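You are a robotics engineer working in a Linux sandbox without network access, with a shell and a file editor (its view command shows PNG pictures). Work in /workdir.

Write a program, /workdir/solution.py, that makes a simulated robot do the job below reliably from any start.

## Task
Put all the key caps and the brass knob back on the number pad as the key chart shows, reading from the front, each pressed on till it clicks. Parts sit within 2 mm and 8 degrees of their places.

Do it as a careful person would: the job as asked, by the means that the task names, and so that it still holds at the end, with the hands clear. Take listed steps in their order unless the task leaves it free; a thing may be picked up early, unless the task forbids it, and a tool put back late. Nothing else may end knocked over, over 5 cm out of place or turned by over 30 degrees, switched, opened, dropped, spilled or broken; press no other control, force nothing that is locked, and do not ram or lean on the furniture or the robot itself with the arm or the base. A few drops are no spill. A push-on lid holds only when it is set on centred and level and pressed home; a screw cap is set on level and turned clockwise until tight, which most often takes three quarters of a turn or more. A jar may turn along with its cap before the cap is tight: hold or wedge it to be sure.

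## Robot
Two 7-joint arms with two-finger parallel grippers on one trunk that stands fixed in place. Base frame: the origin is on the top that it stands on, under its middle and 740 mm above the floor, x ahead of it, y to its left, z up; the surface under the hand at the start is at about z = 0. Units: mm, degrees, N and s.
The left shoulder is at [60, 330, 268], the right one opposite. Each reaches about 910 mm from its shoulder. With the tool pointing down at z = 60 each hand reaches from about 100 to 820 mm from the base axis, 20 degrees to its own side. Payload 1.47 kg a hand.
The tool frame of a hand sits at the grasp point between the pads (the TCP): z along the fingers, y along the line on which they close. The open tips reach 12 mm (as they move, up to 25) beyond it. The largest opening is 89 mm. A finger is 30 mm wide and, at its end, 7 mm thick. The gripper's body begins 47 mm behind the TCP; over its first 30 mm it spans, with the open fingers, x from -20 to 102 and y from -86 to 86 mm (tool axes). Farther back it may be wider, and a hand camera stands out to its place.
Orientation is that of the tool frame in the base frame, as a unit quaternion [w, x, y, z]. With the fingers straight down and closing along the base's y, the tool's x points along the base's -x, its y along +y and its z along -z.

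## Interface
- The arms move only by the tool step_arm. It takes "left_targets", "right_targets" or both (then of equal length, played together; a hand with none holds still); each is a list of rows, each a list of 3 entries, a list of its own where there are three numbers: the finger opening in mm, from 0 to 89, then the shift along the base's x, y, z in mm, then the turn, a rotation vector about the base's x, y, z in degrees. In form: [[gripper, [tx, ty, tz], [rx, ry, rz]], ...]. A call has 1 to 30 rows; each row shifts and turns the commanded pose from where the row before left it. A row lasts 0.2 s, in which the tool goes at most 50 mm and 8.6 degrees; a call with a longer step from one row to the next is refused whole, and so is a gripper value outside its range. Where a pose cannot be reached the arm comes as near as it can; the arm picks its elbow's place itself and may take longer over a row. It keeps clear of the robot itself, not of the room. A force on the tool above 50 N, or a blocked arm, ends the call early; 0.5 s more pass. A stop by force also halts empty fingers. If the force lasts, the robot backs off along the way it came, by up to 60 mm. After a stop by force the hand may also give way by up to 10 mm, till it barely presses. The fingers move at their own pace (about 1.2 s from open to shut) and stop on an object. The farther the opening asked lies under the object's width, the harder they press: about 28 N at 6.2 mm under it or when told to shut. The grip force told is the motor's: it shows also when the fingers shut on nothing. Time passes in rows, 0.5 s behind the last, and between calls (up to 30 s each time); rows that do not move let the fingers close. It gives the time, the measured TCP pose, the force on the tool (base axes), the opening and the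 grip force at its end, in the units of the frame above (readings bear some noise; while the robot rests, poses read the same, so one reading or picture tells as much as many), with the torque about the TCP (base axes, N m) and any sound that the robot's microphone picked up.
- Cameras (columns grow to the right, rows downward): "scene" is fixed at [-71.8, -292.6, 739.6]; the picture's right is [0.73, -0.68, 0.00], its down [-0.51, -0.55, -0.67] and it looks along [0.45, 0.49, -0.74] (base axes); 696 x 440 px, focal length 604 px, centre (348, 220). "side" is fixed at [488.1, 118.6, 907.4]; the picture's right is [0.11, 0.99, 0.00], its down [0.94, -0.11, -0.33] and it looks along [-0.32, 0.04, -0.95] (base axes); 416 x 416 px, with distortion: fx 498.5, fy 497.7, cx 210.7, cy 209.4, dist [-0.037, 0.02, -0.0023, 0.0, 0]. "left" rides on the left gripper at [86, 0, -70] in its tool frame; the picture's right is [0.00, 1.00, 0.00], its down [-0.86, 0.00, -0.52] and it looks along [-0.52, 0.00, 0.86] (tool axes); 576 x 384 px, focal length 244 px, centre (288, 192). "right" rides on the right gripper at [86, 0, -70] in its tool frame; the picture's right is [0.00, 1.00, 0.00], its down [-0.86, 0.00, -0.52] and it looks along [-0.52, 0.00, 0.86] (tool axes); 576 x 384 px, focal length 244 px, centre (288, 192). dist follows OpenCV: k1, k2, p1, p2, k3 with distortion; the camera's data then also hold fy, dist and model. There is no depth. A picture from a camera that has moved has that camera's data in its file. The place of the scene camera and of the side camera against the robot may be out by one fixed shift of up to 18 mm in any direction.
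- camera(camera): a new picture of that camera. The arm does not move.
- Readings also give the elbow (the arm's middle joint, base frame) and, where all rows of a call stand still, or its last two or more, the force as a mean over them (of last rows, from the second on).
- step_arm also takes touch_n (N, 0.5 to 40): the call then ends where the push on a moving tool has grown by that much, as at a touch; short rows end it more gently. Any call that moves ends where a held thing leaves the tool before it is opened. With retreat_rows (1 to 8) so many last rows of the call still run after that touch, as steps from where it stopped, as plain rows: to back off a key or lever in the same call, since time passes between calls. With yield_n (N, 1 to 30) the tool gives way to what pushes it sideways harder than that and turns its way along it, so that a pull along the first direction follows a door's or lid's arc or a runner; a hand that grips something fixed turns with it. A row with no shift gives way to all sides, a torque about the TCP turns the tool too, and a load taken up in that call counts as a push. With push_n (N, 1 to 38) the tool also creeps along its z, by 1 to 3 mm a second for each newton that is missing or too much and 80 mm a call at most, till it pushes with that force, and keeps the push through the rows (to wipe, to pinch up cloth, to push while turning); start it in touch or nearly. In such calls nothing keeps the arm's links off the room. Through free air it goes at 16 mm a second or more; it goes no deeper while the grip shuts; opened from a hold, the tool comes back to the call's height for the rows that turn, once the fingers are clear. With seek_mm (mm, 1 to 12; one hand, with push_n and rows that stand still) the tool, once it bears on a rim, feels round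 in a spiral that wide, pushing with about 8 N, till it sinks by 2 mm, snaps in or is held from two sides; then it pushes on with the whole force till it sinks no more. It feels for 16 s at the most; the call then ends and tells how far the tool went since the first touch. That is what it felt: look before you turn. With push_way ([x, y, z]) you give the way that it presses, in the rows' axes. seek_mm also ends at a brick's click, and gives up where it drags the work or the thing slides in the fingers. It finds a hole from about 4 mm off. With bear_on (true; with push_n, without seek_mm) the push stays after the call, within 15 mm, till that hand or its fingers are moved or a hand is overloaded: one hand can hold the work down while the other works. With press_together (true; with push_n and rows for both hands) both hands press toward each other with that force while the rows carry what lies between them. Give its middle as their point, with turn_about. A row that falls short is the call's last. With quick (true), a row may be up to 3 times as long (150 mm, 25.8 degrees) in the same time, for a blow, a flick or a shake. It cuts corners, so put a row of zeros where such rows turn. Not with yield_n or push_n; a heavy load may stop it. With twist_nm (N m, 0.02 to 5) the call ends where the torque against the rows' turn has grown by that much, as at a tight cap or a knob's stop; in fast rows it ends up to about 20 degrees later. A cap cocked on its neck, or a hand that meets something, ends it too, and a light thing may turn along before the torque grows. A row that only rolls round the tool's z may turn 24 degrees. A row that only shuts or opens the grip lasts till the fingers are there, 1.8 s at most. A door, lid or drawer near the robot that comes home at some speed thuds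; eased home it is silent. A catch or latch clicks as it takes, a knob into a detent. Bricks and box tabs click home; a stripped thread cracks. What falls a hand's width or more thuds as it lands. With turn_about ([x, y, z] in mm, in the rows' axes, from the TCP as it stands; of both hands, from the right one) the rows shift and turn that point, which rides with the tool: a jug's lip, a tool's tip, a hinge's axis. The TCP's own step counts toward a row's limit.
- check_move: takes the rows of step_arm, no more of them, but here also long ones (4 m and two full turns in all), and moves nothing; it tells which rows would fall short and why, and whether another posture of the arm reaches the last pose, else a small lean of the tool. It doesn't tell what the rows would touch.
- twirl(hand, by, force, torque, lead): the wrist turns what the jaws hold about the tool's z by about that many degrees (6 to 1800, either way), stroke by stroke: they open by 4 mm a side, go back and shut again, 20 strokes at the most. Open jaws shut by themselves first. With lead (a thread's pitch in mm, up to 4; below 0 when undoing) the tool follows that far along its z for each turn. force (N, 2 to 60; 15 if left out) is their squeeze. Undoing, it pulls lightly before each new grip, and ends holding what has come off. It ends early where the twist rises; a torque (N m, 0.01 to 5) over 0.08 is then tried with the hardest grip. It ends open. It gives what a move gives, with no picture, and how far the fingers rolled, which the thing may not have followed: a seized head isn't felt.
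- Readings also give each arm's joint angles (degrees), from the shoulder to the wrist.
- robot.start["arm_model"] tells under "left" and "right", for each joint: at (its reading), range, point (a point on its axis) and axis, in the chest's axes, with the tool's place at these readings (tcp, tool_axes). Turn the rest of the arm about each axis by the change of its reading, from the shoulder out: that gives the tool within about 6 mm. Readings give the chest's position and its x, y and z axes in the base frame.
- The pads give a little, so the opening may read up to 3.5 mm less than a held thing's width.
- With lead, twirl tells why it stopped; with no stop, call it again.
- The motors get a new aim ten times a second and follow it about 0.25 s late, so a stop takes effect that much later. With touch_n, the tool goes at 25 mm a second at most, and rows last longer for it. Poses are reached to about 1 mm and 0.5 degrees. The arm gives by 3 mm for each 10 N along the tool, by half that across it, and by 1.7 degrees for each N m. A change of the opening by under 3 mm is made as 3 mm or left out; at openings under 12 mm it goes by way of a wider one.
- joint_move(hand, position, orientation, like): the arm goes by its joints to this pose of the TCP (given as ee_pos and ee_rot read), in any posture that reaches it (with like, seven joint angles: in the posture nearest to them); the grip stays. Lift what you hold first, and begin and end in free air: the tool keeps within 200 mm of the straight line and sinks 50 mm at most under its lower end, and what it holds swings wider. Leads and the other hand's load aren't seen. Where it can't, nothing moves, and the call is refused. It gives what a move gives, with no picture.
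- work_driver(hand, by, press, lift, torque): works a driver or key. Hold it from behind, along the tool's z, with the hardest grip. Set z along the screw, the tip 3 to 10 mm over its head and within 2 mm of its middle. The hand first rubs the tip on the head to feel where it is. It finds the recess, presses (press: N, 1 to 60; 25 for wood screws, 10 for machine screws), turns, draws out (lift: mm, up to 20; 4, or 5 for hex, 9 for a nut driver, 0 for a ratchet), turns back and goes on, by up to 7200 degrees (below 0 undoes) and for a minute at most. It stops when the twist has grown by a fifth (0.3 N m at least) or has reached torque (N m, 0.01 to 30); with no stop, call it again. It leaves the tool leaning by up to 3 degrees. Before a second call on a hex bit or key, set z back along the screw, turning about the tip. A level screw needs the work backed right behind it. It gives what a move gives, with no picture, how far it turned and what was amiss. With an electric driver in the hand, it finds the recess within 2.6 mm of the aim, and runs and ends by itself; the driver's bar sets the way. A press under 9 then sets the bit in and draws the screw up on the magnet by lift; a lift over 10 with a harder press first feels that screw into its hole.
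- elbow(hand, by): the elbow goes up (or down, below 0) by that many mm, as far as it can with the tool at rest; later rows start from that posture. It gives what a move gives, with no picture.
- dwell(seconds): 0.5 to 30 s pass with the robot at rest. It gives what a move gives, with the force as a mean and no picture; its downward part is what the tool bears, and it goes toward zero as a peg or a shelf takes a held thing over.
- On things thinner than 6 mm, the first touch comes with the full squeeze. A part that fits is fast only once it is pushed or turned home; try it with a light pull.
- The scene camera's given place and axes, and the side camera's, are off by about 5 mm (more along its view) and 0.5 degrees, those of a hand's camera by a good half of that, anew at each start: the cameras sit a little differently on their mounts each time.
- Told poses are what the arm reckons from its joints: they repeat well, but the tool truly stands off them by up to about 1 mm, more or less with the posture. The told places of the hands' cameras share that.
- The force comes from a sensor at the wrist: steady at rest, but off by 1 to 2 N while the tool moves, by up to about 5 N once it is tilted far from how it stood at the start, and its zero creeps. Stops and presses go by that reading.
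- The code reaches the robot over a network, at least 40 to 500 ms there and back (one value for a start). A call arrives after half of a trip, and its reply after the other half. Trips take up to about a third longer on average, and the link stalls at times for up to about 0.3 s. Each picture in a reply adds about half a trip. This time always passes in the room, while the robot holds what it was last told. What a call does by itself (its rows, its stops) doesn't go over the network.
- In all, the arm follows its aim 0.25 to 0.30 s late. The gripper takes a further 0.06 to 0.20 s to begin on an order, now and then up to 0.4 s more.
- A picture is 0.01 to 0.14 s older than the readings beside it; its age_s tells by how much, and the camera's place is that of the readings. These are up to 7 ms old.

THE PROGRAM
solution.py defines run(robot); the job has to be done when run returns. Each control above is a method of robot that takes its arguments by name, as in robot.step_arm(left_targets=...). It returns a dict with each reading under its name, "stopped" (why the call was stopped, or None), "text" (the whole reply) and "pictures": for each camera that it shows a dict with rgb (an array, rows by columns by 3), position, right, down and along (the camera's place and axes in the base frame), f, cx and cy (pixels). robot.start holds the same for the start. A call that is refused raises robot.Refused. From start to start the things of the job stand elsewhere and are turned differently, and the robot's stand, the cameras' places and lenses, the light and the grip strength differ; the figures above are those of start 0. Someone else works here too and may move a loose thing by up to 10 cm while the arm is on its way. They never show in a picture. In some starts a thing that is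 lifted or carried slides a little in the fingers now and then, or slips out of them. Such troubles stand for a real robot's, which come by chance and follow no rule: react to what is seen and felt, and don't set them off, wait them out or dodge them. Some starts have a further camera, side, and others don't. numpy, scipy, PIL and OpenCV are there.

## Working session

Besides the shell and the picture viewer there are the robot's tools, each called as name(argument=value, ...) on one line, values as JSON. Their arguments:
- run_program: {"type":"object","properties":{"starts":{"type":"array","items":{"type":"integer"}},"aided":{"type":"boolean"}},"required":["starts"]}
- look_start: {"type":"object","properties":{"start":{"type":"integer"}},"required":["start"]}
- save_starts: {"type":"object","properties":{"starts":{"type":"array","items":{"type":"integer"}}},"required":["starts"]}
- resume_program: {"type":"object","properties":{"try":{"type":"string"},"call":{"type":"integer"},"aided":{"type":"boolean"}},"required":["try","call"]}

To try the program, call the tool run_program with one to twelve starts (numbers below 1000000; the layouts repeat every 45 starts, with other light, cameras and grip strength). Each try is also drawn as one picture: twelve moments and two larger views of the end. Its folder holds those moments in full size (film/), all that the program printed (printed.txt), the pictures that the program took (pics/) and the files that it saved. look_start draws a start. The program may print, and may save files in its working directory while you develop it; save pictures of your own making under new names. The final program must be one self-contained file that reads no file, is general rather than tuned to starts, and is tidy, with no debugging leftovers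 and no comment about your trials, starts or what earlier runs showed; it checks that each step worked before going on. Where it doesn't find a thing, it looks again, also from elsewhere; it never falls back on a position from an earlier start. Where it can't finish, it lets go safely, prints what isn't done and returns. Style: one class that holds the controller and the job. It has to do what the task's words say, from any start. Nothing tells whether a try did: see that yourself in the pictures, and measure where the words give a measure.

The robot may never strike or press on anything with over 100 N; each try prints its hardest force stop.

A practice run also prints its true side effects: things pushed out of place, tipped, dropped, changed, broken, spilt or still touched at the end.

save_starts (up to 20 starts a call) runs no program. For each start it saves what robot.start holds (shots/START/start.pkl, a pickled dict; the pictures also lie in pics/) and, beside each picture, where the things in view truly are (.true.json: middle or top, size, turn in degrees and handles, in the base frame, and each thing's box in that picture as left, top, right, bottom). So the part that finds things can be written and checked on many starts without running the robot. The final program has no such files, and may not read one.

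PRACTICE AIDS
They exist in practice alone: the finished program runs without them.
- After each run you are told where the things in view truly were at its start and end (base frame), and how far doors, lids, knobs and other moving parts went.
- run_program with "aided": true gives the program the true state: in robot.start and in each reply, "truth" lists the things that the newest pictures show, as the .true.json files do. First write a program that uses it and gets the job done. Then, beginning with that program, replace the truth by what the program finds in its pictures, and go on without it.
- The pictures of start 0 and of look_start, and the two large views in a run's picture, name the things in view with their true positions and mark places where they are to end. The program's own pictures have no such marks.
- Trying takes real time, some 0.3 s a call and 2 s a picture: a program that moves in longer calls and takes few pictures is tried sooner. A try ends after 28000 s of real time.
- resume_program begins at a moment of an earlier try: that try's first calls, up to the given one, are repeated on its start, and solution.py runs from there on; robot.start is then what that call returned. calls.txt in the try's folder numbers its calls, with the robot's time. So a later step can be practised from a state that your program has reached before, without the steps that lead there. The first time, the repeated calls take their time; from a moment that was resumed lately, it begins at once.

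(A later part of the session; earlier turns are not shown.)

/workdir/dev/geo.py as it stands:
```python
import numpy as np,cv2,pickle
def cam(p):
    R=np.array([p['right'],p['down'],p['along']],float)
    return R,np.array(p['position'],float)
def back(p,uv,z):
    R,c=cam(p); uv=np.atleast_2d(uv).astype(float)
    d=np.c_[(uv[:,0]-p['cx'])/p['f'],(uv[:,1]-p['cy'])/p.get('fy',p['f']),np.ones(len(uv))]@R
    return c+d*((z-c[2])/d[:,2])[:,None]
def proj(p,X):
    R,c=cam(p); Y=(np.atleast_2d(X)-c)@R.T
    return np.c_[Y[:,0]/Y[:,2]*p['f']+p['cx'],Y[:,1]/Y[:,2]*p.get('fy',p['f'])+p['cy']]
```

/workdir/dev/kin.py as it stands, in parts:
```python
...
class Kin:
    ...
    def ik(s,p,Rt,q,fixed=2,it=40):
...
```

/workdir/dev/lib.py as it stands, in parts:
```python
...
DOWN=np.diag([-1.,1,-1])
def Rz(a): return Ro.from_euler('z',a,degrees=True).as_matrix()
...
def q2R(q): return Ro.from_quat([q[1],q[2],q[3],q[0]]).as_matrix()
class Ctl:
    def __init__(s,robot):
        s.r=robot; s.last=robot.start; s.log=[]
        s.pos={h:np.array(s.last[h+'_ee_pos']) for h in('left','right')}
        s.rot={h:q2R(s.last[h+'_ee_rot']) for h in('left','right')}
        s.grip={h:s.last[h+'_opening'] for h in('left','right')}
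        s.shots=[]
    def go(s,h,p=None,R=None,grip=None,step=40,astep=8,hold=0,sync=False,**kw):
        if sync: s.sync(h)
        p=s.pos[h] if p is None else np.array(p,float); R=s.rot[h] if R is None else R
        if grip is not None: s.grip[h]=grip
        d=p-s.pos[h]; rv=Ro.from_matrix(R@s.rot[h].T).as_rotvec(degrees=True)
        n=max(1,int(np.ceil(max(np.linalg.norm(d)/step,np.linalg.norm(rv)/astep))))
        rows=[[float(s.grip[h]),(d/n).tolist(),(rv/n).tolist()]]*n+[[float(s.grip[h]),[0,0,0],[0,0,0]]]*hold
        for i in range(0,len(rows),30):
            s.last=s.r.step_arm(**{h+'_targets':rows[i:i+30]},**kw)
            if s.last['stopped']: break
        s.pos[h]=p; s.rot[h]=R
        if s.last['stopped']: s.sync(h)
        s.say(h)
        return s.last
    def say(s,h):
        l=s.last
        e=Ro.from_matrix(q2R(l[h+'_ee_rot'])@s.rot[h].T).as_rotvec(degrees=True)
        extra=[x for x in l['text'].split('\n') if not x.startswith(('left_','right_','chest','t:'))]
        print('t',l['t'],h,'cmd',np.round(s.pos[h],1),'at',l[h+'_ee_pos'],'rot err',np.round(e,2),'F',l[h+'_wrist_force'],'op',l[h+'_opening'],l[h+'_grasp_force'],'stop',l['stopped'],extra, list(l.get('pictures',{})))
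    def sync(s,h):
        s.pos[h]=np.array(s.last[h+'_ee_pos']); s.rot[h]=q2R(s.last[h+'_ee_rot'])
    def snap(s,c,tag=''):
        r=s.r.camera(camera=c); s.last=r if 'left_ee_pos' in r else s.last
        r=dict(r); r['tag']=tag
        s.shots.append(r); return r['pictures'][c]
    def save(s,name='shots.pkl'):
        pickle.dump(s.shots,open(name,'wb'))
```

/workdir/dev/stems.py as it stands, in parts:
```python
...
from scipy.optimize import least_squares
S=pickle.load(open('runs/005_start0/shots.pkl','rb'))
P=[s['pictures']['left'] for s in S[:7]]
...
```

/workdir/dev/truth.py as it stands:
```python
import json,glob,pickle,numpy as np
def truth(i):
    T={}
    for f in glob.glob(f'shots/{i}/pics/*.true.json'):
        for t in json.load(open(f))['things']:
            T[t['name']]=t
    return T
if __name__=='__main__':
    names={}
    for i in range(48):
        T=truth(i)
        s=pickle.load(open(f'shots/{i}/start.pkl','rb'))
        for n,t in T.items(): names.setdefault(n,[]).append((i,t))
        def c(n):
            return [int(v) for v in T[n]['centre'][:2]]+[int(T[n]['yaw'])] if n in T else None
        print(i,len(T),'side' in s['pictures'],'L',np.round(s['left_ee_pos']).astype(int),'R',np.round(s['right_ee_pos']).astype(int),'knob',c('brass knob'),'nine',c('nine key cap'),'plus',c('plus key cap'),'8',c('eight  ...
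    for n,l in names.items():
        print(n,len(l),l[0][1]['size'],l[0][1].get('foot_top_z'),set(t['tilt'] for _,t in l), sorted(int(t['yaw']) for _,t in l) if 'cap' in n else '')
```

```bash
cd /workdir && cat >> dev/lib.py <<'E'
def R2q(R):
    x,y,z,w=Ro.from_matrix(R).as_quat(); return [float(w),float(x),float(y),float(z)]
def _say(s,h):
    l=s.last
    e=Ro.from_matrix(q2R(l[h+'_ee_rot'])@s.rot[h].T).as_rotvec(degrees=True)
    extra=[x[:230] for x in l['text'].split('\n') if not x.startswith(('left_','right_','chest','t:','left joints','right joints'))]
    print('t',l['t'],h[0],'cmd',np.round(s.pos[h],1),'at',l[h+'_ee_pos'],'F',l[h+'_wrist_force'],'op',l[h+'_opening'],l[h+'_grasp_force'],'q',[int(v) for v in l[h+'_joint angles']],extra or '')
    if 'out of reach' in l['text']: s.sync(h)
Ctl.say=_say
def _jm(s,h,p,R,like=None):
    kw={} if like is None else {'like':[float(v) for v in like]}
    try: s.last=s.r.joint_move(hand=h,position=[float(v) for v in p],orientation=R2q(R),**kw)
    except s.r.Refused as e:
        print('REFUSED',np.round(p),e); return False
    s.pos[h]=np.array(p,float); s.rot[h]=R; s.say(h); return True
Ctl.jm=_jm
def _chk(s,h,p,R=None):
    R=s.rot[h] if R is None else R
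    d=np.array(p,float)-s.pos[h]; rv=Ro.from_matrix(R@s.rot[h].T).as_rotvec(degrees=True)
    r=s.r.check_move(**{h+'_targets':[[float(s.grip[h]),d.tolist(),rv.tolist()]]})
    print('CHECK',p,r['text'][:400].replace('\n',' | ')); return r
Ctl.chk=_chk
def _snap(s,c,tag=''):
    r=dict(s.r.camera(camera=c)); r['tag']=tag; r['state']={k:v for k,v in s.last.items() if k not in('pictures','truth')}
    s.shots.append(r); return r['pictures'][c]
Ctl.snap=_snap
E
cat > solution.py <<'E'
import sys,os
sys.path.insert(0,'/workdir/dev')
from lib import *
from kin import Kin
def run(robot):
    c=Ctl(robot); h='left'; K=Kin(robot.start,h)
    c.go('right',[400,-300,320])
    c.go(h,[330,340,260],grip=26,hold=3)
    c.snap('scene')
    p=np.array([290,340,200.]); R=Rz(0)@DOWN
    q,ok=K.ik(p,R,[0,5,-12,140,160,-30,0]); print(q,ok)
    c.jm(h,p,R,q[0]); c.snap('scene')
    c.go(h,[290,340,130]); c.go(h,[290,340,80]); c.snap('scene');c.snap('left')
    for r in [240,200,180,160,140]:
        c.chk(h,[r,330,80]); 
    c.go(h,[250,340,80])
    c.go(h,R=Rz(45)@DOWN); c.go(h,R=Rz(90)@DOWN); c.snap('scene')
    for r in [220,200,180,160,140]:
        c.chk(h,[r,330,80]); 
    c.go(h,R=Rz(0)@DOWN); c.go(h,R=Rz(-90)@DOWN); c.snap('scene')
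    c.go(h,R=Rz(-150)@DOWN); c.snap('scene')
    for r in [220,200,180,160,140]:
        c.chk(h,[r,330,80]); 
    c.go(h,R=Rz(-90)@DOWN)
    c.go(h,[250,200,80]); c.go(h,[350,160,80]);c.go(h,[250,450,80]); c.go(h,[290,340,80]); c.snap('scene')
    for i in range(3):
        c.go(h,[290,340,160]); c.go(h,[290,340,80])
    c.go(h,hold=10)
    c.save()
E
```

```text
(no output)
```

run_program(starts=[1])

```text
start 1: the program ran to its end; ended at 48 s after 46 calls; force stops 0; side effects: none; picture: runs/006_start1/film.png
truly, at the start (base frame, mm): brass knob middle [227.0, 149.0, 12.0], turned 94.0 degrees; lock key cap middle [284.0, 574.0, 10.0], turned -106.0 degrees; divide key cap middle [289.0, 200.0, 10.0], turned -92.0 degrees; times key cap middle [341.0, 523.0, 10.0], turned -82.0 degrees; minus key cap middle [355.0, 205.0, 10.0], turned -81.0 degrees; seven key cap middle [293.0, 154.0, 10.0], turned -176.0 degrees; eight key cap middle [359.0, 159.0, 10.0], turned 4.0 degrees; nine key cap middle [335.0, 569.0, 10.0], turned 8.0 degrees; plus key cap middle [204.0, 549.0, 10.0], turned -82.0 degrees; four key cap middle [211.0, 504.0, 10.0], turned -76.0 degrees; five key cap middle [224.0, 195.0, 10.0], turned -76.0 degrees; six key cap middle [276.0, 513.0, 10.0], turned -70.0 degrees; one key cap middle [286.0, 246.0, 10.0], turned -78.0 degrees; two key cap middle [348.0, 477.0, 10.0], turned -90.0 degrees; three key cap middle [345.0, 268.0, 10.0], turned 3.0 degrees; enter key cap middle [220.0, 241.0, 10.0], turned -86.0 degrees
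truly, at the end (base frame, mm): brass knob middle [227.0, 149.0, 12.0], turned 94.0 degrees; lock key cap middle [284.0, 574.0, 10.0], turned -106.0 degrees; divide key cap middle [289.0, 200.0, 10.0], turned -92.0 degrees; times key cap middle [341.0, 523.0, 10.0], turned -82.0 degrees; minus key cap middle [355.0, 205.0, 10.0], turned -81.0 degrees; seven key cap middle [293.0, 154.0, 10.0], turned -176.0 degrees; eight key cap middle [359.0, 159.0, 10.0], turned 4.0 degrees; nine key cap middle [335.0, 569.0, 10.0], turned 8.0 degrees; plus key cap middle [204.0, 549.0, 10.0], turned -82.0 degrees; four key cap middle [211.0, 504.0, 10.0], turned -76.0 degrees; five key cap middle [224.0, 195.0, 10.0], turned -76.0 degrees; six key cap middle [276.0, 513.0, 10.0], turned -70.0 degrees; one key cap middle [286.0, 246.0, 10.0], turned -78.0 degrees; two key cap middle [348.0, 477.0, 10.0], turned -90.0 degrees; three key cap middle [345.0, 268.0, 10.0], turned 3.0 degrees; enter key cap middle [220.0, 241.0, 10.0], turned -86.0 degrees
25.9 0.0 q [54, -14, -48, 155, 161, -35, 22] 
t 25.8 l cmd [250. 340.  80.] at [250.1, 340.5, 79.9] F [-0.5, -0.1, -0.1] op 25.9 0.0 q [78, -30, -63, 158, 139, -44, -39] 
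t 28.4 l cmd [250. 340.  80.] at [250.1, 340.3, 80.3] F [-0.1, -0.2, -0.2] op 25.9 0.0 q [88, -47, -68, 161, 124, -56, -81] 
CHECK [220, 330, 80] every row is in reach
CHECK [200, 330, 80] every row is in reach
CHECK [180, 330, 80] left hand would fall short: row 1 (row 1: the arm would meet the robot's body; short by 7.0 mm and 0.0 degrees; no clear posture reaches the last pose from here; it does with the tool turned by [13.0, 8.0, 0.0] degrees about the base axes)
CHECK [160, 330, 80] left hand would fall short: row 1 (row 1: the arm would meet the robot's body; short by 28.0 mm and 0.0 degrees; no clear posture reaches the last pose from here)
CHECK [140, 330, 80] left hand would fall short: row 1 (row 1: the arm would meet the robot's body; short by 49.0 mm and 0.0 degrees; no clear posture reaches the last pose from here)
t 31.9 l cmd [250. 340.  80.] at [250.3, 340.5, 79.5] F [-0.5, 0.0, -0.4] op 25.9 0.0 q [79, -30, -64, 158, 139, -44, -39] 
t 33.4 l cmd [250. 200.  80.] at [250.0, 199.9, 80.3] F [-0.3, 0.1, -0.2] op 25.9 0.2 q [123, -14, -79, 147, 156, -38, -27] 
t 34.7 l cmd [350. 160.  80.] at [350.5, 160.2, 80.1] F [0.0, 0.3, -0.3] op 25.9 0.1 q [156, -31, -111, 126, 140, -48, -19] 
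t 37.2 l cmd [250. 450.  80.] at [249.3, 449.6, 80.5] F [-0.3, 0.1, -0.3] op 25.9 0.0 q [61, -34, -75, 153, 132, -48, -63] 
t 38.5 l cmd [290. 340.  80.] at [289.8, 339.0, 80.5] F [0.1, 0.4, -0.5] op 25.9 0.0 q [90, -23, -77, 149, 144, -41, -48] 
t 39.9 l cmd [290. 340. 160.] at [289.8, 339.8, 160.1] F [-0.2, 0.3, -0.7] op 25.9 0.0 q [76, -32, -58, 144, 147, -58, -49] 
t 41.1 l cmd [290. 340.  80.] at [290.2, 340.3, 80.2] F [-0.1, 0.2, 0.0] op 25.9 0.0 q [89, -22, -77, 149, 144, -41, -49] 
t 42.2 l cmd [290. 340. 160.] at [289.8, 339.8, 159.8] F [-0.3, 0.3, -0.6] op 25.9 0.1 q [75, -32, -58, 144, 147, -58, -49] 
t 43.3 l cmd [290. 340.  80.] at [290.3, 340.2, 80.7] F [-0.2, -0.1, 0.0] op 25.9 0.3 q [89, -22, -78, 149, 145, -41, -50] 
t 44.4 l cmd [290. 340. 160.] at [290.1, 339.7, 159.8] F [-0.1, 0.4, -0.3] op 25.9 0.1 q [75, -31, -58, 144, 148, -57, -50] 
t 45.5 l cmd [290. 340.  80.] at [290.0, 340.2, 80.3] F [0.1, 0.0, -0.3] op 25.9 0.2 q [89, -21, -78, 149, 146, -41, -50] 
t 48.4 l cmd [290. 340.  80.] at [290.1, 340.0, 80.4] F [0.1, 0.2, -0.2] op 25.9 0.2 q [89, -21, -77, 149, 146, -40, -50]
```

```bash
cd /workdir && d=$(ls -d runs/*/ | tail -1); cut -c1-420 $d/printed.txt
```

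```text
t 2.6 r cmd [ 400. -300.  320.] at [399.3, -300.3, 320.3] F [-0.2, 0.3, 0.2] op 88.8 0.1 q [17, -27, -10, 127, -4, 79, -170] 
t 5.1 l cmd [330. 340. 260.] at [329.9, 339.9, 259.9] F [0.3, 0.1, -0.2] op 25.9 0.0 q [-40, -48, 28, 146, 21, 80, 155] 
[[ 12.15879387 -15.28968179 -12.         137.27338592 176.28522639
  -57.75669616   2.57359131]] [ True]
t 9.6 l cmd [290. 340. 200.] at [289.6, 340.0, 199.9] F [-0.4, -0.2, 0.1] op 25.9 0.0 q [16, -15, -15, 137, 175, -57, 4] 
t 11.0 l cmd [290. 340. 130.] at [289.4, 340.1, 129.7] F [-0.2, 0.1, 0.3] op 25.9 0.1 q [16, -8, -17, 143, 176, -44, 2] 
t 12.2 l cmd [290. 340.  80.] at [290.1, 340.2, 80.0] F [0.0, -0.1, -0.1] op 25.9 0.1 q [61, -3, -62, 146, 175, -35, 3] 
CHECK [240, 330, 80] every row is in reach
CHECK [200, 330, 80] left hand would fall short: row 1 (row 1: the arm would meet the robot's body; short by 41.0 mm and 0.0 degrees; no clear posture reaches the last pose from here; it does with the tool turned by [-21.0, 21.0, 0.0] degrees about the base axes)
CHECK [180, 330, 80] left hand would fall short: row 1 (row 1: the arm would meet the robot's body; short by 61.0 mm and 0.0 degrees; no clear posture reaches the last pose from here; it does with the tool turned by [0.0, 30.0, 0.0] degrees about the base axes)
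CHECK [160, 330, 80] left hand would fall short: row 1 (row 1: the arm would meet the robot's body; short by 82.0 mm and 0.0 degrees; no clear posture reaches the last pose from here)
CHECK [140, 330, 80] left hand would fall short: row 1 (row 1: the arm would meet the robot's body; short by 102.0 mm and 0.0 degrees; no clear posture reaches the last pose from here)
t 14.6 l cmd [250. 340.  80.] at [250.5, 340.5, 80.3] F [0.3, -0.2, 0.1] op 25.9 0.1 q [55, -15, -49, 155, 160, -36, 22] 
t 16.5 l cmd [250. 340.  80.] at [250.7, 339.8, 80.4] F [0.3, -0.3, -0.4] op 25.9 0.0 q [42, -11, -39, 154, 167, -35, 59] 
t 18.4 l cmd [250. 340.  80.] at [249.8, 340.0, 79.9] F [-0.5, 0.1, -0.4] op 25.9 0.1 q [31, -10, -30, 154, 171, -34, 99] 
CHECK [220, 330, 80] every row is in reach
CHECK [200, 330, 80] every row is in reach
CHECK [180, 330, 80] left hand would fall short: row 1 (row 1: the arm would meet the robot's body; short by 18.0 mm and 0.0 degrees; no clear posture reaches the last pose from here; it does with the tool turned by [-21.0, 21.0, 0.0] degrees about the base axes)
CHECK [160, 330, 80] left hand would fall short: row 1 (row 1: the arm would meet the robot's body; short by 38.0 mm and 0.0 degrees; no clear posture reaches the last pose from here)
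CHECK [140, 330, 80] left hand would fall short: row 1 (row 1: the arm would meet the robot's body; short by 58.0 mm and 0.0 degrees; no clear posture reaches the last pose from here)
t 22.7 l cmd [250. 340.  80.] at [250.2, 339.9, 79.8] F [-0.2, 0.1, -0.3] op 25.9 0.0 q [54, -14, -48, 155, 161, -35, 22] 
t 25.8 l cmd [250. 340.  80.] at [250.1, 340.5, 79.9] F [-0.5, -0.1, -0.1] op 25.9 0.0 q [78, -30, -63, 158, 139, -44, -39] 
t 28.4 l cmd [250. 340.  80.] at [250.1, 340.3, 80.3] F [-0.1, -0.2, -0.2] op 25.9 0.0 q [88, -47, -68, 161, 124, -56, -81] 
CHECK [220, 330, 80] every row is in reach
CHECK [200, 330, 80] every row is in reach
CHECK [180, 330, 80] left hand would fall short: row 1 (row 1: the arm would meet the robot's body; short by 7.0 mm and 0.0 degrees; no clear posture reaches the last pose from here; it does with the tool turned by [13.0, 8.0, 0.0] degrees about the base axes)
CHECK [160, 330, 80] left hand would fall short: row 1 (row 1: the arm would meet the robot's body; short by 28.0 mm and 0.0 degrees; no clear posture reaches the last pose from here)
CHECK [140, 330, 80] left hand would fall short: row 1 (row 1: the arm would meet the robot's body; short by 49.0 mm and 0.0 degrees; no clear posture reaches the last pose from here)
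t 31.9 l cmd [250. 340.  80.] at [250.3, 340.5, 79.5] F [-0.5, 0.0, -0.4] op 25.9 0.0 q [79, -30, -64, 158, 139, -44, -39] 
t 33.4 l cmd [250. 200.  80.] at [250.0, 199.9, 80.3] F [-0.3, 0.1, -0.2] op 25.9 0.2 q [123, -14, -79, 147, 156, -38, -27] 
t 34.7 l cmd [350. 160.  80.] at [350.5, 160.2, 80.1] F [0.0, 0.3, -0.3] op 25.9 0.1 q [156, -31, -111, 126, 140, -48, -19] 
t 37.2 l cmd [250. 450.  80.] at [249.3, 449.6, 80.5] F [-0.3, 0.1, -0.3] op 25.9 0.0 q [61, -34, -75, 153, 132, -48, -63] 
t 38.5 l cmd [290. 340.  80.] at [289.8, 339.0, 80.5] F [0.1, 0.4, -0.5] op 25.9 0.0 q [90, -23, -77, 149, 144, -41, -48] 
t 39.9 l cmd [290. 340. 160.] at [289.8, 339.8, 160.1] F [-0.2, 0.3, -0.7] op 25.9 0.0 q [76, -32, -58, 144, 147, -58, -49] 
t 41.1 l cmd [290. 340.  80.] at [290.2, 340.3, 80.2] F [-0.1, 0.2, 0.0] op 25.9 0.0 q [89, -22, -77, 149, 144, -41, -49] 
t 42.2 l cmd [290. 340. 160.] at [289.8, 339.8, 159.8] F [-0.3, 0.3, -0.6] op 25.9 0.1 q [75, -32, -58, 144, 147, -58, -49] 
t 43.3 l cmd [290. 340.  80.] at [290.3, 340.2, 80.7] F [-0.2, -0.1, 0.0] op 25.9 0.3 q [89, -22, -78, 149, 145, -41, -50] 
t 44.4 l cmd [290. 340. 160.] at [290.1, 339.7, 159.8] F [-0.1, 0.4, -0.3] op 25.9 0.1 q [75, -31, -58, 144, 148, -57, -50] 
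t 45.5 l cmd [290. 340.  80.] at [290.0, 340.2, 80.3] F [0.1, 0.0, -0.3] op 25.9 0.2 q [89, -21, -78, 149, 146, -41, -50] 
t 48.4 l cmd [290. 340.  80.] at [290.1, 340.0, 80.4] F [0.1, 0.2, -0.2] op 25.9 0.2 q [89, -21, -77, 149, 146, -40, -50] 
```

```bash
cd /workdir && python3 - <<'E'
import sys; sys.path.insert(0,'dev')
from geo import *
S=pickle.load(open('runs/006_start1/shots.pkl','rb'))
ims=[s['pictures']['scene']['rgb'][:,:,::-1] for s in S if 'scene' in s['pictures']]
print(len(ims))
cv2.imwrite('dev/a.png',np.vstack([np.hstack(ims[0:3]),np.hstack(ims[3:6])]))
E
```

```text
7
```

View /workdir/dev/a.png

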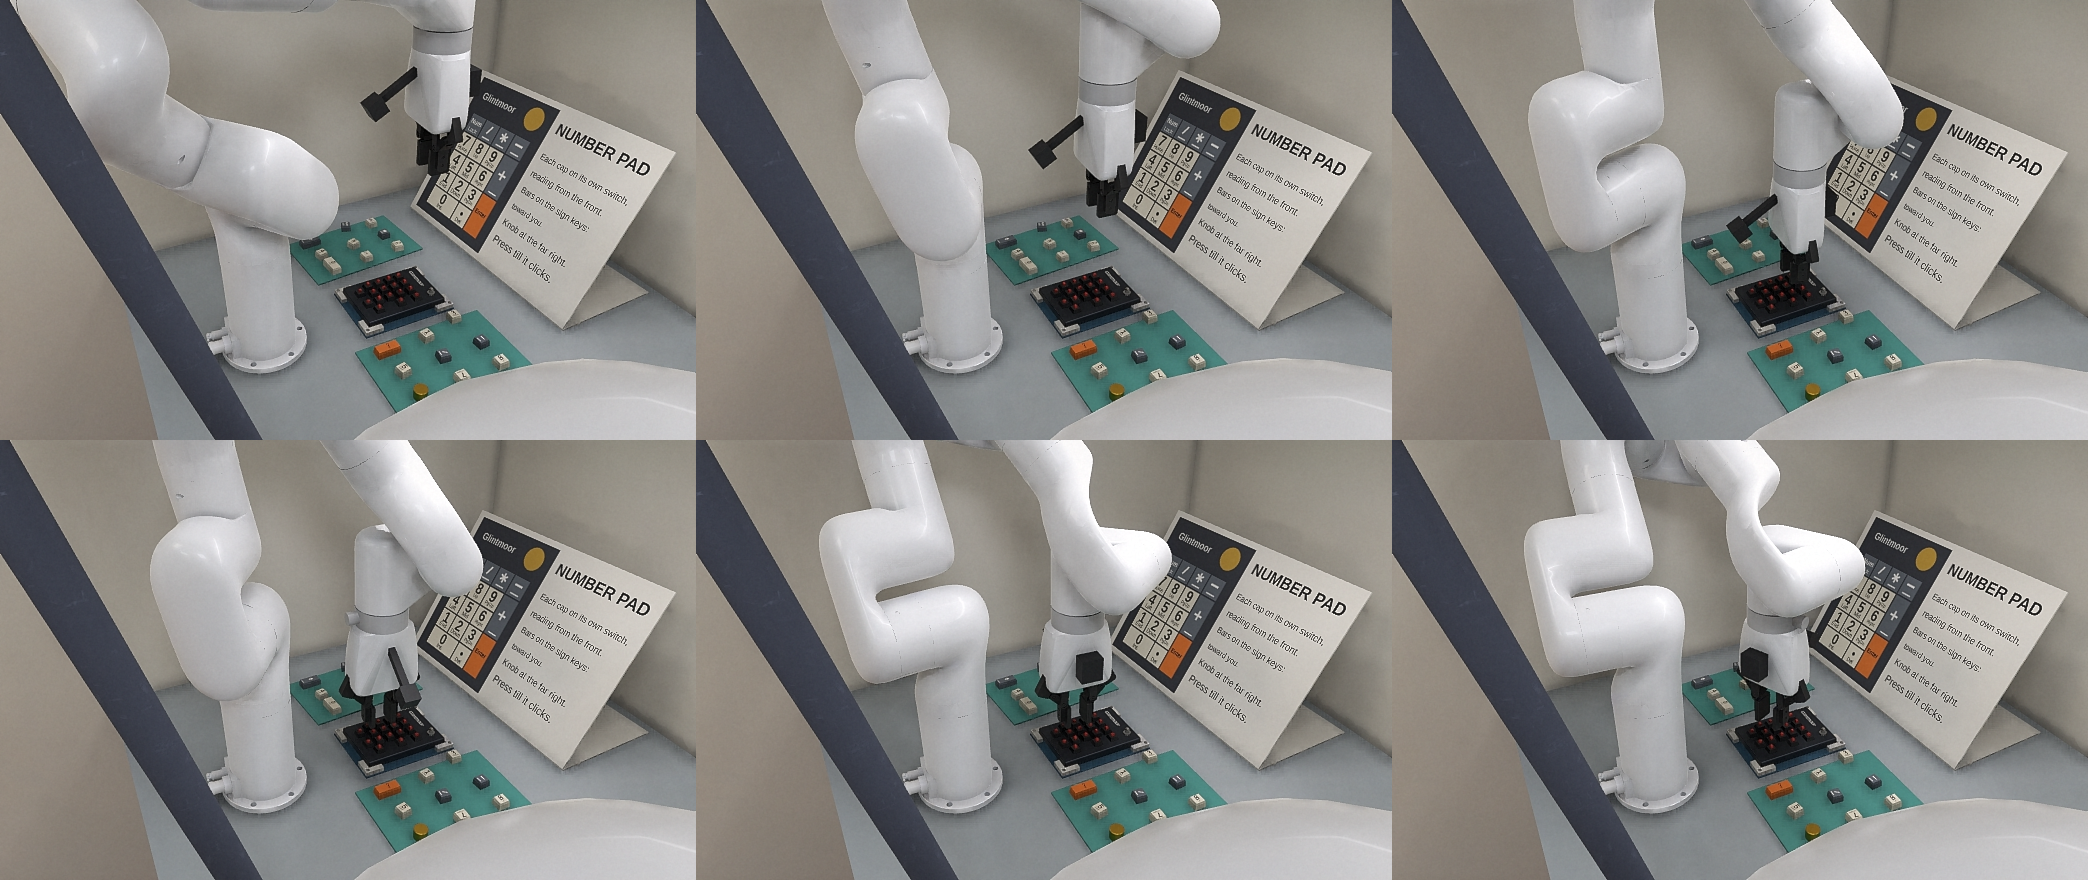

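```bash
cd /workdir && cat > dev/hand.py <<'E'
import sys; sys.path.insert(0,'dev')
from geo import *
from lib import q2R
def view(p,pos,R,plane,s=2.0):
    a=np.arange(-130,130,1/s); z=np.arange(-330,40,1/s); Aa,Z=np.meshgrid(a,z)
    X=np.c_[Aa.ravel()*(plane=='x'),Aa.ravel()*(plane=='y'),Z.ravel()]@R.T+pos
    uv=proj(p,X).astype(np.float32)-.5
    im=cv2.remap(p['rgb'][:,:,::-1],uv[:,0].reshape(Z.shape),uv[:,1].reshape(Z.shape),cv2.INTER_CUBIC)
    im=(255*(im/255.)**0.8).astype(np.uint8)
    for g in range(-100,101,50): cv2.line(im,(int((g+130)*s),0),(int((g+130)*s),2000),(0,255,255) if g==0 else (0,160,0),1)
    for g in range(-300,1,50): cv2.line(im,(0,int((g+330)*s)),(2000,int((g+330)*s)),(0,255,255) if g==0 else (0,160,0),1)
    return im
C=[]
for i in range(48):
    s=pickle.load(open(f'shots/{i}/start.pkl','rb'))
    for c in('scene','side'):
        if c not in s['pictures']: continue
        p=s['pictures'][c]
        for h in('left','right'):
            pos=np.array(s[h+'_ee_pos']); R=q2R(s[h+'_ee_rot']); d=pos+[0,0,80]-p['position']; L=np.linalg.norm(d); d=R.T@d/L
            uv=proj(p,[pos,pos+[0,0,130]]); H,W=p['rgb'].shape[:2]
            if (uv>10).all() and (uv<[W-10,H-10]).all(): C.append((abs(d[1]),abs(d[0]),i,c,h,L/p['f'],p,pos,R))
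C.sort(key=lambda c:-c[0]); print([(round(c[0],2),c[2],c[3],c[4],round(c[5],1)) for c in C[:6]])
ims=[view(*c[6:],'x') for c in C[:3]]
S=pickle.load(open('runs/006_start1/shots.pkl','rb')); s=S[4]
ims.append(view(s['pictures']['scene'],np.array(s['state']['left_ee_pos']),q2R(s['state']['left_ee_rot']),'y'))
cv2.imwrite('dev/a.png',np.hstack(ims))
E
python3 dev/hand.py
```

```text
[(np.float64(1.0), 30, 'side', 'left', np.float64(2.3)), (np.float64(1.0), 30, 'side', 'right', np.float64(1.7)), (np.float64(0.99), 9, 'side', 'left', np.float64(2.0)), (np.float64(0.99), 1, 'side', 'left', np.float64(2.3)), (np.float64(0.98), 31, 'side', 'left', np.float64(2.2)), (np.float64(0.98), 8, 'side', 'left', np.float64(2.3))]
```

View /workdir/dev/a.png

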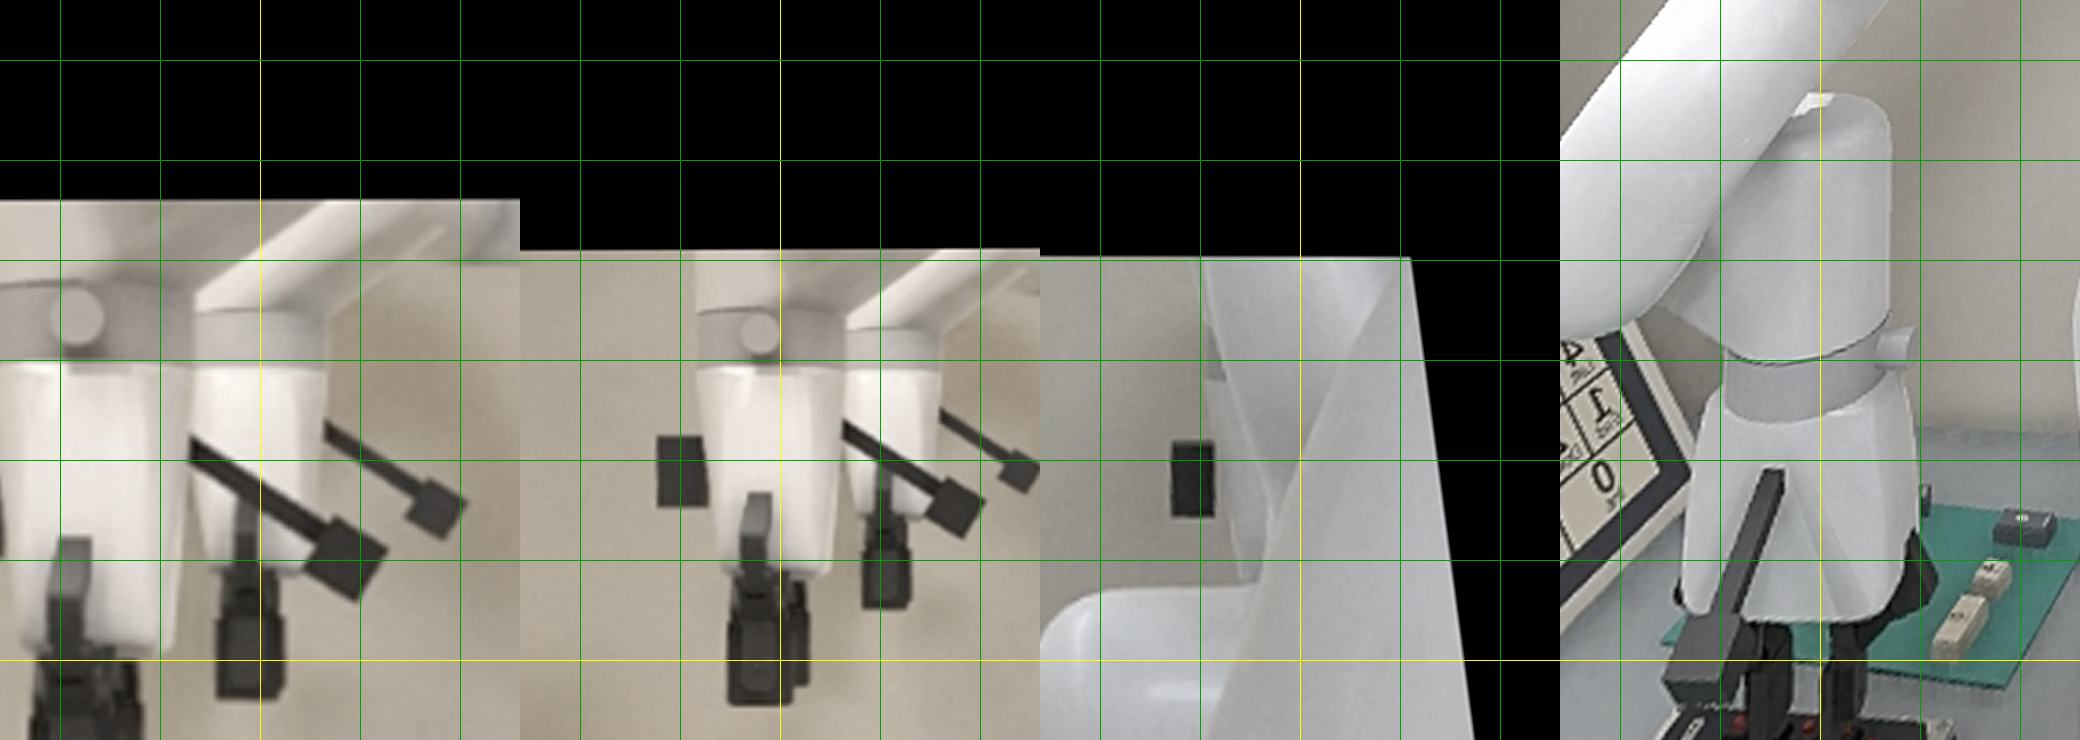

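```bash
cd /workdir && cat >> dev/lib.py <<'E'
def posture(K,p,R,flip=False):
    az=np.degrees(np.arctan2(p[1]-K.P[0][1],p[0]-K.P[0][0]))*np.sign(K.A[0][2])
    seeds=[[az-j3,0,j3,140,(170*np.sign(-j3+.1) if flip else 0),(-35 if flip else 30),0] for j3 in(0,-30,30,-50,50)]
    q,ok=K.ik(np.array(p,float),R,seeds)
    m=np.minimum(q-K.lim[:,0],K.lim[:,1]-q).min(1); m=np.where(ok,np.minimum(m,20),-99)
    return q[m.argmax()]
E
cat > solution.py <<'E'
import sys,os
sys.path.insert(0,'/workdir/dev')
from lib import *
from kin import Kin
def run(robot):
    c=Ctl(robot); h='left'; K=Kin(robot.start,h)
    c.go('right',[400,-300,320])
    c.go(h,[330,200,220],grip=26)
    p=np.array([330,115,160.]); R=Rz(-5)@DOWN
    c.jm(h,p,R,posture(K,p,R)); c.snap(h)
    for p in ([330,115,90],[290,115,90],[350,115,65],[330,-20,110],[330,-20,70],[280,-20,70],[400,-20,70],[316,26,50]):
        c.go(h,p); c.snap(h)
    c.go(h,[316,26,80]); c.go(h,[316,26,80],Rz(-87+90)@DOWN,grip=0,hold=5); c.snap(h)
    c.go(h,[316,26,47]); c.go(h,[316,26,36],step=1,touch_n=2); c.go(h,hold=4); c.snap(h)
    c.go(h,[316,26,60]); c.go(h,[348,0,60]); c.go(h,[348,0,36]); c.go(h,[348,0,24],step=1,touch_n=2); c.go(h,hold=4)
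    c.go(h,[348,0,36],grip=14,hold=3);c.go(h,[348,0,24],step=1,touch_n=2); c.go(h,hold=4)
    c.go(h,[348,0,90],grip=0)
    c.go(h,[311.8,136.2,90],Rz(-5)@DOWN); c.go(h,[311.8,136.2,58]); c.snap(h); c.go(h,[311.8,136.2,45],step=1,touch_n=2); c.go(h,hold=4); c.snap(h)
    c.go(h,[311.8,136.2,100],grip=26)
    c.go(h,[320,115,100],Rz(-90)@DOWN); c.snap(h)
    c.go(h,[320,-20,90]); c.snap(h)
    c.go(h,[350,115,100],Rz(-130)@DOWN); c.snap(h)
    c.go(h,[350,260,90]); c.snap(h)
    c.go(h,[360,270,70]); c.snap(h)
    c.go(h,[300,270,70]); c.snap(h)
    c.go(h,[300,270,150])
    c.save()
E
```

```text
(no output)
```

run_program(starts=[0], aided=true)

```text
start 0: the program ran to its end; ended at 58 s after 56 calls; force stops 0; side effects: none; picture: runs/007_start0/film.png
truly, at the start (base frame, mm): brass knob middle [242.0, -60.0, 12.0], turned 85.0 degrees; lock key cap middle [316.0, 332.0, 10.0], turned -98.0 degrees; divide key cap middle [312.0, -20.0, 10.0], turned -101.0 degrees; times key cap middle [384.0, 289.0, 10.0], turned -88.0 degrees; minus key cap middle [378.0, -26.0, 10.0], turned -90.0 degrees; seven key cap middle [291.0, -65.0, 10.0], turned 145.0 degrees; eight key cap middle [374.0, -72.0, 10.0], turned -5.0 degrees; nine key cap middle [382.0, 335.0, 10.0], turned 2.0 degrees; plus key cap middle [250.0, 330.0, 10.0], turned -88.0 degrees; four key cap middle [252.0, 284.0, 10.0], turned -82.0 degrees; five key cap middle [246.0, -14.0, 10.0], turned -85.0 degrees; six key cap middle [318.0, 287.0, 10.0], turned -76.0 degrees; one key cap middle [316.0, 26.0, 10.0], turned -87.0 degrees; two key cap middle [386.0, 243.0, 10.0], turned -96.0 degrees; three key cap middle [382.0, 20.0, 10.0], turned -107.0 degrees; enter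 key cap middle [250.0, 31.0, 10.0], turned -95.0 degrees
truly, at the end (base frame, mm): brass knob middle [242.0, -60.0, 11.0], turned 85.0 degrees; lock key cap middle [316.0, 332.0, 10.0], turned -98.0 degrees; divide key cap middle [312.0, -20.0, 10.0], turned -101.0 degrees; times key cap middle [384.0, 289.0, 10.0], turned -88.0 degrees; minus key cap middle [378.0, -26.0, 10.0], turned -90.0 degrees; seven key cap middle [291.0, -65.0, 10.0], turned 145.0 degrees; eight key cap middle [374.0, -72.0, 10.0], turned -5.0 degrees; nine key cap middle [382.0, 335.0, 10.0], turned 2.0 degrees; plus key cap middle [250.0, 330.0, 10.0], turned -88.0 degrees; four key cap middle [252.0, 284.0, 10.0], turned -82.0 degrees; five key cap middle [246.0, -14.0, 10.0], turned -85.0 degrees; six key cap middle [318.0, 287.0, 10.0], turned -76.0 degrees; one key cap middle [316.0, 26.0, 10.0], turned -87.0 degrees; two key cap middle [386.0, 243.0, 10.0], turned -96.0 degrees; three key cap middle [382.0, 20.0, 10.0], turned -107.0 degrees; enter key cap middle [250.0, 31.0, 10.0], turned -95.0 degrees
.0 0.0 q [32, -17, 5, 157, 2, 39, -148] 
t 49.7 l cmd [316.2 129.   99.3] at [316.2, 129.0, 99.3] F [-0.2, 0.0, 0.0] op 26.0 0.1 q [54, -15, -17, 156, -7, 39, -175] ['the left forearm leant on something, up to 71 N', 'hardest press of base, trunk or arm so far: 45 N', 'stops so far: 1', 'stopped in row 6 (left hand): the arm was blocked; the commanded pose is now the measured one']
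t 52.0 l cmd [320. -20.  90.] at [320.0, -18.7, 90.7] F [0.0, -0.2, 0.2] op 26.0 0.1 q [62, 6, -8, 134, 1, 39, -166] ['the left forearm leant on something, up to 14 N', 'hardest press of base, trunk or arm so far: 45 N', 'stops so far: 1']
t 54.8 l cmd [321.8 -13.9  93.3] at [321.8, -13.9, 93.3] F [0.3, -0.2, 0.2] op 26.0 0.2 q [-27, 40, 84, 131, -51, 56, -134] ['the left forearm leant on something, up to 29 N', 'hardest press of base, trunk or arm so far: 45 N', 'stops so far: 2', 'stopped in row 3 (left hand): the arm was blocked (forearm on something outside); the commanded pose is now the measured one']
t 55.7 l cmd [320.3 -15.4  94.4] at [320.3, -15.4, 94.4] F [0.0, -0.2, 0.4] op 26.0 0.1 q [-27, 40, 85, 131, -51, 56, -135] ['the left forearm leant on something, up to 39 N', 'hardest press of base, trunk or arm so far: 45 N', 'stops so far: 3', 'stopped in row 2 (left hand): the arm was blocked (forearm on something outside); the commanded pose is now the measured one']
t 56.5 l cmd [319.3 -16.3  95.1] at [319.3, -16.3, 95.1] F [0.2, -0.1, 0.2] op 26.0 0.1 q [-28, 40, 85, 131, -51, 56, -135] ['the left forearm leant on something, up to 32 N', 'hardest press of base, trunk or arm so far: 45 N', 'stops so far: 4', 'stopped in row 2 (left hand): the arm was blocked (forearm on something outside); the commanded pose is now the measured one']
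t 57.5 l cmd [319.1 -17.1  96. ] at [319.1, -17.1, 96.0] F [0.3, -0.1, 0.0] op 26.0 0.2 q [-28, 40, 85, 131, -51, 56, -135] ['the left forearm leant on something, up to 38 N', 'hardest press of base, trunk or arm so far: 45 N', 'stops so far: 5', 'stopped in row 2 (left hand): the arm was blocked (forearm on something outside); the commanded pose is now the measured one']
t 58.4 l cmd [316.3 -18.9  98.1] at [316.3, -18.9, 98.1] F [0.1, -0.1, 0.2] op 26.0 0.0 q [-28, 40, 86, 132, -51, 56, -135] ['the left forearm leant on something, up to 42 N', 'hardest press of base, trunk or arm so far: 45 N', 'stops so far: 6', 'stopped in row 2 (left hand): the arm was blocked (forearm on something outside); the commanded pose is now the measured one']
```

```bash
cd /workdir && d=$(ls -d runs/*/ | tail -1); cut -c1-250 $d/printed.txt | head -30
```

```text
t 2.8 r cmd [ 400. -300.  320.] at [399.9, -299.8, 319.9] F [0.0, -0.1, 0.1] op 88.8 0.0 q [18, -27, -10, 127, -4, 79, -170] 
t 4.3 l cmd [330. 200. 220.] at [329.9, 199.0, 220.1] F [-0.1, 0.0, 0.1] op 25.6 0.1 q [-46, -66, 52, 144, 46, 89, 161] 
t 11.1 l cmd [330. 115. 160.] at [330.0, 115.1, 159.2] F [0.1, 0.1, 0.1] op 25.6 0.0 q [38, -19, 0, 148, 0, 50, -146] 
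t 12.2 l cmd [330. 115.  90.] at [330.1, 115.0, 89.7] F [0.0, 0.0, 0.0] op 25.6 0.1 q [38, -9, 0, 153, 0, 36, -146] 
t 13.1 l cmd [290. 115.  90.] at [290.0, 115.4, 89.6] F [0.1, -0.2, -0.1] op 25.6 0.0 q [40, -15, 2, 159, 1, 36, -142] 
t 14.3 l cmd [350. 115.  65.] at [350.1, 115.3, 64.9] F [-0.2, -0.1, 0.0] op 25.6 0.1 q [37, -2, -1, 151, 0, 31, -148] 
t 15.8 l cmd [330. -20. 110.] at [329.7, -20.4, 109.9] F [-0.1, -0.1, 0.2] op 25.6 0.1 q [44, 4, 7, 132, -1, 42, -131] 
t 16.6 l cmd [330. -20.  70.] at [330.1, -20.6, 69.9] F [0.2, 0.1, 0.2] op 25.6 0.2 q [44, 10, 7, 134, -2, 36, -130] 
t 17.7 l cmd [280. -20.  70.] at [279.7, -19.7, 69.3] F [0.3, -0.1, -0.1] op 25.6 0.1 q [47, 5, 10, 140, -1, 34, -125] 
t 19.1 l cmd [400. -20.  70.] at [400.7, -19.7, 69.5] F [0.1, 0.1, -0.2] op 25.6 0.0 q [39, 17, 6, 123, -3, 39, -137] 
t 20.4 l cmd [316.  26.  50.] at [315.8, 26.3, 49.5] F [0.1, -0.1, -0.1] op 25.6 0.1 q [40, 6, 9, 144, -2, 29, -133] 
t 21.2 l cmd [316.  26.  80.] at [315.7, 26.3, 79.8] F [-0.2, -0.2, -0.2] op 25.6 0.1 q [40, 1, 9, 143, 0, 35, -134] 
t 23.0 l cmd [316.  26.  80.] at [315.9, 26.1, 79.8] F [0.1, -0.2, -0.1] op 0.0 22.5 q [40, 1, 9, 143, 0, 35, -126] 
t 23.9 l cmd [316.  26.  47.] at [316.4, 25.4, 46.4] F [0.0, -0.1, -0.4] op 0.0 22.7 q [39, 6, 9, 143, -2, 29, -125] 
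t 26.2 l cmd [316.1  25.4  40.3] at [316.1, 25.4, 40.3] F [0.2, 0.0, 0.6] op 0.0 22.4 q [39, 7, 9, 144, -2, 28, -125] ["stopped in row 9 (left hand): the force on the tool changed by as much as was asked; the commanded pose now lies on the row's line
t 27.7 l cmd [316.1  25.4  40.3] at [316.1, 25.4, 40.3] F [0.1, 0.0, 0.4] op 0.0 22.1 q [39, 7, 9, 144, -2, 28, -125] 
t 28.6 l cmd [316.  26.  60.] at [315.3, 26.5, 59.7] F [0.1, 0.0, -0.3] op 0.0 21.8 q [39, 4, 10, 144, -1, 31, -126] 
t 29.5 l cmd [348.   0.  60.] at [348.7, 0.1, 59.5] F [0.0, -0.2, 0.0] op 0.0 22.6 q [39, 10, 9, 135, -3, 34, -126] 
t 30.3 l cmd [348.   0.  36.] at [348.1, 0.2, 36.3] F [0.2, 0.0, 0.1] op 0.0 23.0 q [39, 14, 9, 135, -4, 30, -124] 
t 32.9 l cmd [3.482e+02 2.000e-01 2.810e+01] at [348.2, 0.2, 28.1] F [-0.2, 0.1, 0.6] op 0.0 22.7 q [39, 15, 9, 135, -5, 29, -124] ["stopped in row 10 (left hand): the force on the tool changed by as much as was asked; the commanded pose now lies on 
t 34.5 l cmd [3.482e+02 2.000e-01 2.810e+01] at [348.2, 0.2, 28.1] F [0.0, 0.0, 0.3] op 0.0 22.9 q [39, 15, 9, 135, -5, 28, -124] 
t 35.9 l cmd [348.   0.  36.] at [348.1, 0.1, 35.9] F [0.1, -0.2, 0.1] op 14.0 0.1 q [39, 14, 9, 135, -4, 30, -124] 
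t 38.3 l cmd [3.479e+02 3.000e-01 2.910e+01] at [347.9, 0.3, 29.1] F [0.2, -0.2, -0.1] op 14.0 0.2 q [39, 15, 9, 135, -5, 29, -124] ["stopped in row 10 (left hand): the force on the tool changed by as much as was asked; the commanded pose now lies on
t 39.9 l cmd [3.479e+02 3.000e-01 2.910e+01] at [348.1, 0.1, 29.1] F [0.3, -0.3, 0.3] op 14.0 0.0 q [39, 15, 9, 135, -5, 29, -124] 
t 41.0 l cmd [348.   0.  90.] at [347.9, -0.1, 90.5] F [0.2, -0.2, 0.0] op 0.0 22.7 q [37, 6, 11, 134, -2, 39, -126] 
t 42.5 l cmd [311.8 136.2  90. ] at [311.7, 136.3, 89.9] F [0.3, -0.1, 0.2] op 0.0 22.8 q [32, -15, 5, 158, 2, 36, -149] 
t 43.3 l cmd [311.8 136.2  58. ] at [312.0, 136.0, 57.8] F [0.2, -0.1, 0.3] op 0.0 22.9 q [32, -8, 5, 159, 1, 29, -148] 
t 45.4 l cmd [312.1 135.6  53.5] at [312.1, 135.6, 53.5] F [0.1, -0.1, 0.6] op 0.0 22.8 q [32, -7, 5, 159, 1, 28, -148] ["stopped in row 7 (left hand): the force on the tool changed by as much as was asked; the commanded pose now lies on the row's li
t 47.0 l cmd [312.1 135.6  53.5] at [312.1, 135.6, 53.5] F [0.1, 0.0, 0.6] op 0.0 22.1 q [32, -7, 5, 159, 1, 28, -148] 
t 48.0 l cmd [311.8 136.2 100. ] at [311.1, 136.5, 99.6] F [0.1, -0.3, 0.0] op 26.0 0.0 q [32, -17, 5, 157, 2, 39, -148] 
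```

```bash
cd /workdir && cat >> dev/geo.py <<'E'
def patch(p,c,yaw,half=16,s=6,interp=cv2.INTER_CUBIC):
    """top view about c; picture right = the direction yaw (the cap's own x), up = yaw+90"""
    a=(np.arange(int(2*half*s))+.5)/s-half; U,V=np.meshgrid(a,-a); t=np.radians(yaw)
    X=np.c_[c[0]+U.ravel()*np.cos(t)-V.ravel()*np.sin(t),c[1]+U.ravel()*np.sin(t)+V.ravel()*np.cos(t),np.full(U.size,c[2])]
    uv=proj(p,X).astype(np.float32)-.5
    return cv2.remap(p['rgb'],uv[:,0].reshape(U.shape),uv[:,1].reshape(U.shape),interp)
E
python3 - <<'E'
import sys; sys.path.insert(0,'dev')
from geo import *
from truth import truth
T=truth(0)
S=pickle.load(open('runs/007_start0/shots.pkl','rb'))+pickle.load(open('runs/005_start0/shots.pkl','rb'))
P=[s['pictures']['left'] for s in S if 'left' in s['pictures']]
ims=[]
for n,t in T.items():
    c=np.array(t['centre'][:2]+[t['foot_top_z'][1]]); best=[]
    for p in P:
        uv=proj(p,c)[0]; d=np.linalg.norm(c-p['position'])
        if 25<uv[0]<550 and 25<uv[1]<230: best.append((d,id(p),p))
    best.sort()
    ims.append(patch(best[0][2],c,t['yaw'],20,6)[:,:,::-1])
cv2.imwrite('dev/a.png',np.vstack([np.hstack(ims[:8]),np.hstack(ims[8:])]))
cv2.imwrite('dev/b.png',np.hstack([cv2.resize(P[k]['rgb'][:,:,::-1],None,fx=1.5,fy=1.5,interpolation=cv2.INTER_CUBIC) for k in (8,9)]))
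E
```

```text
(no output)
```

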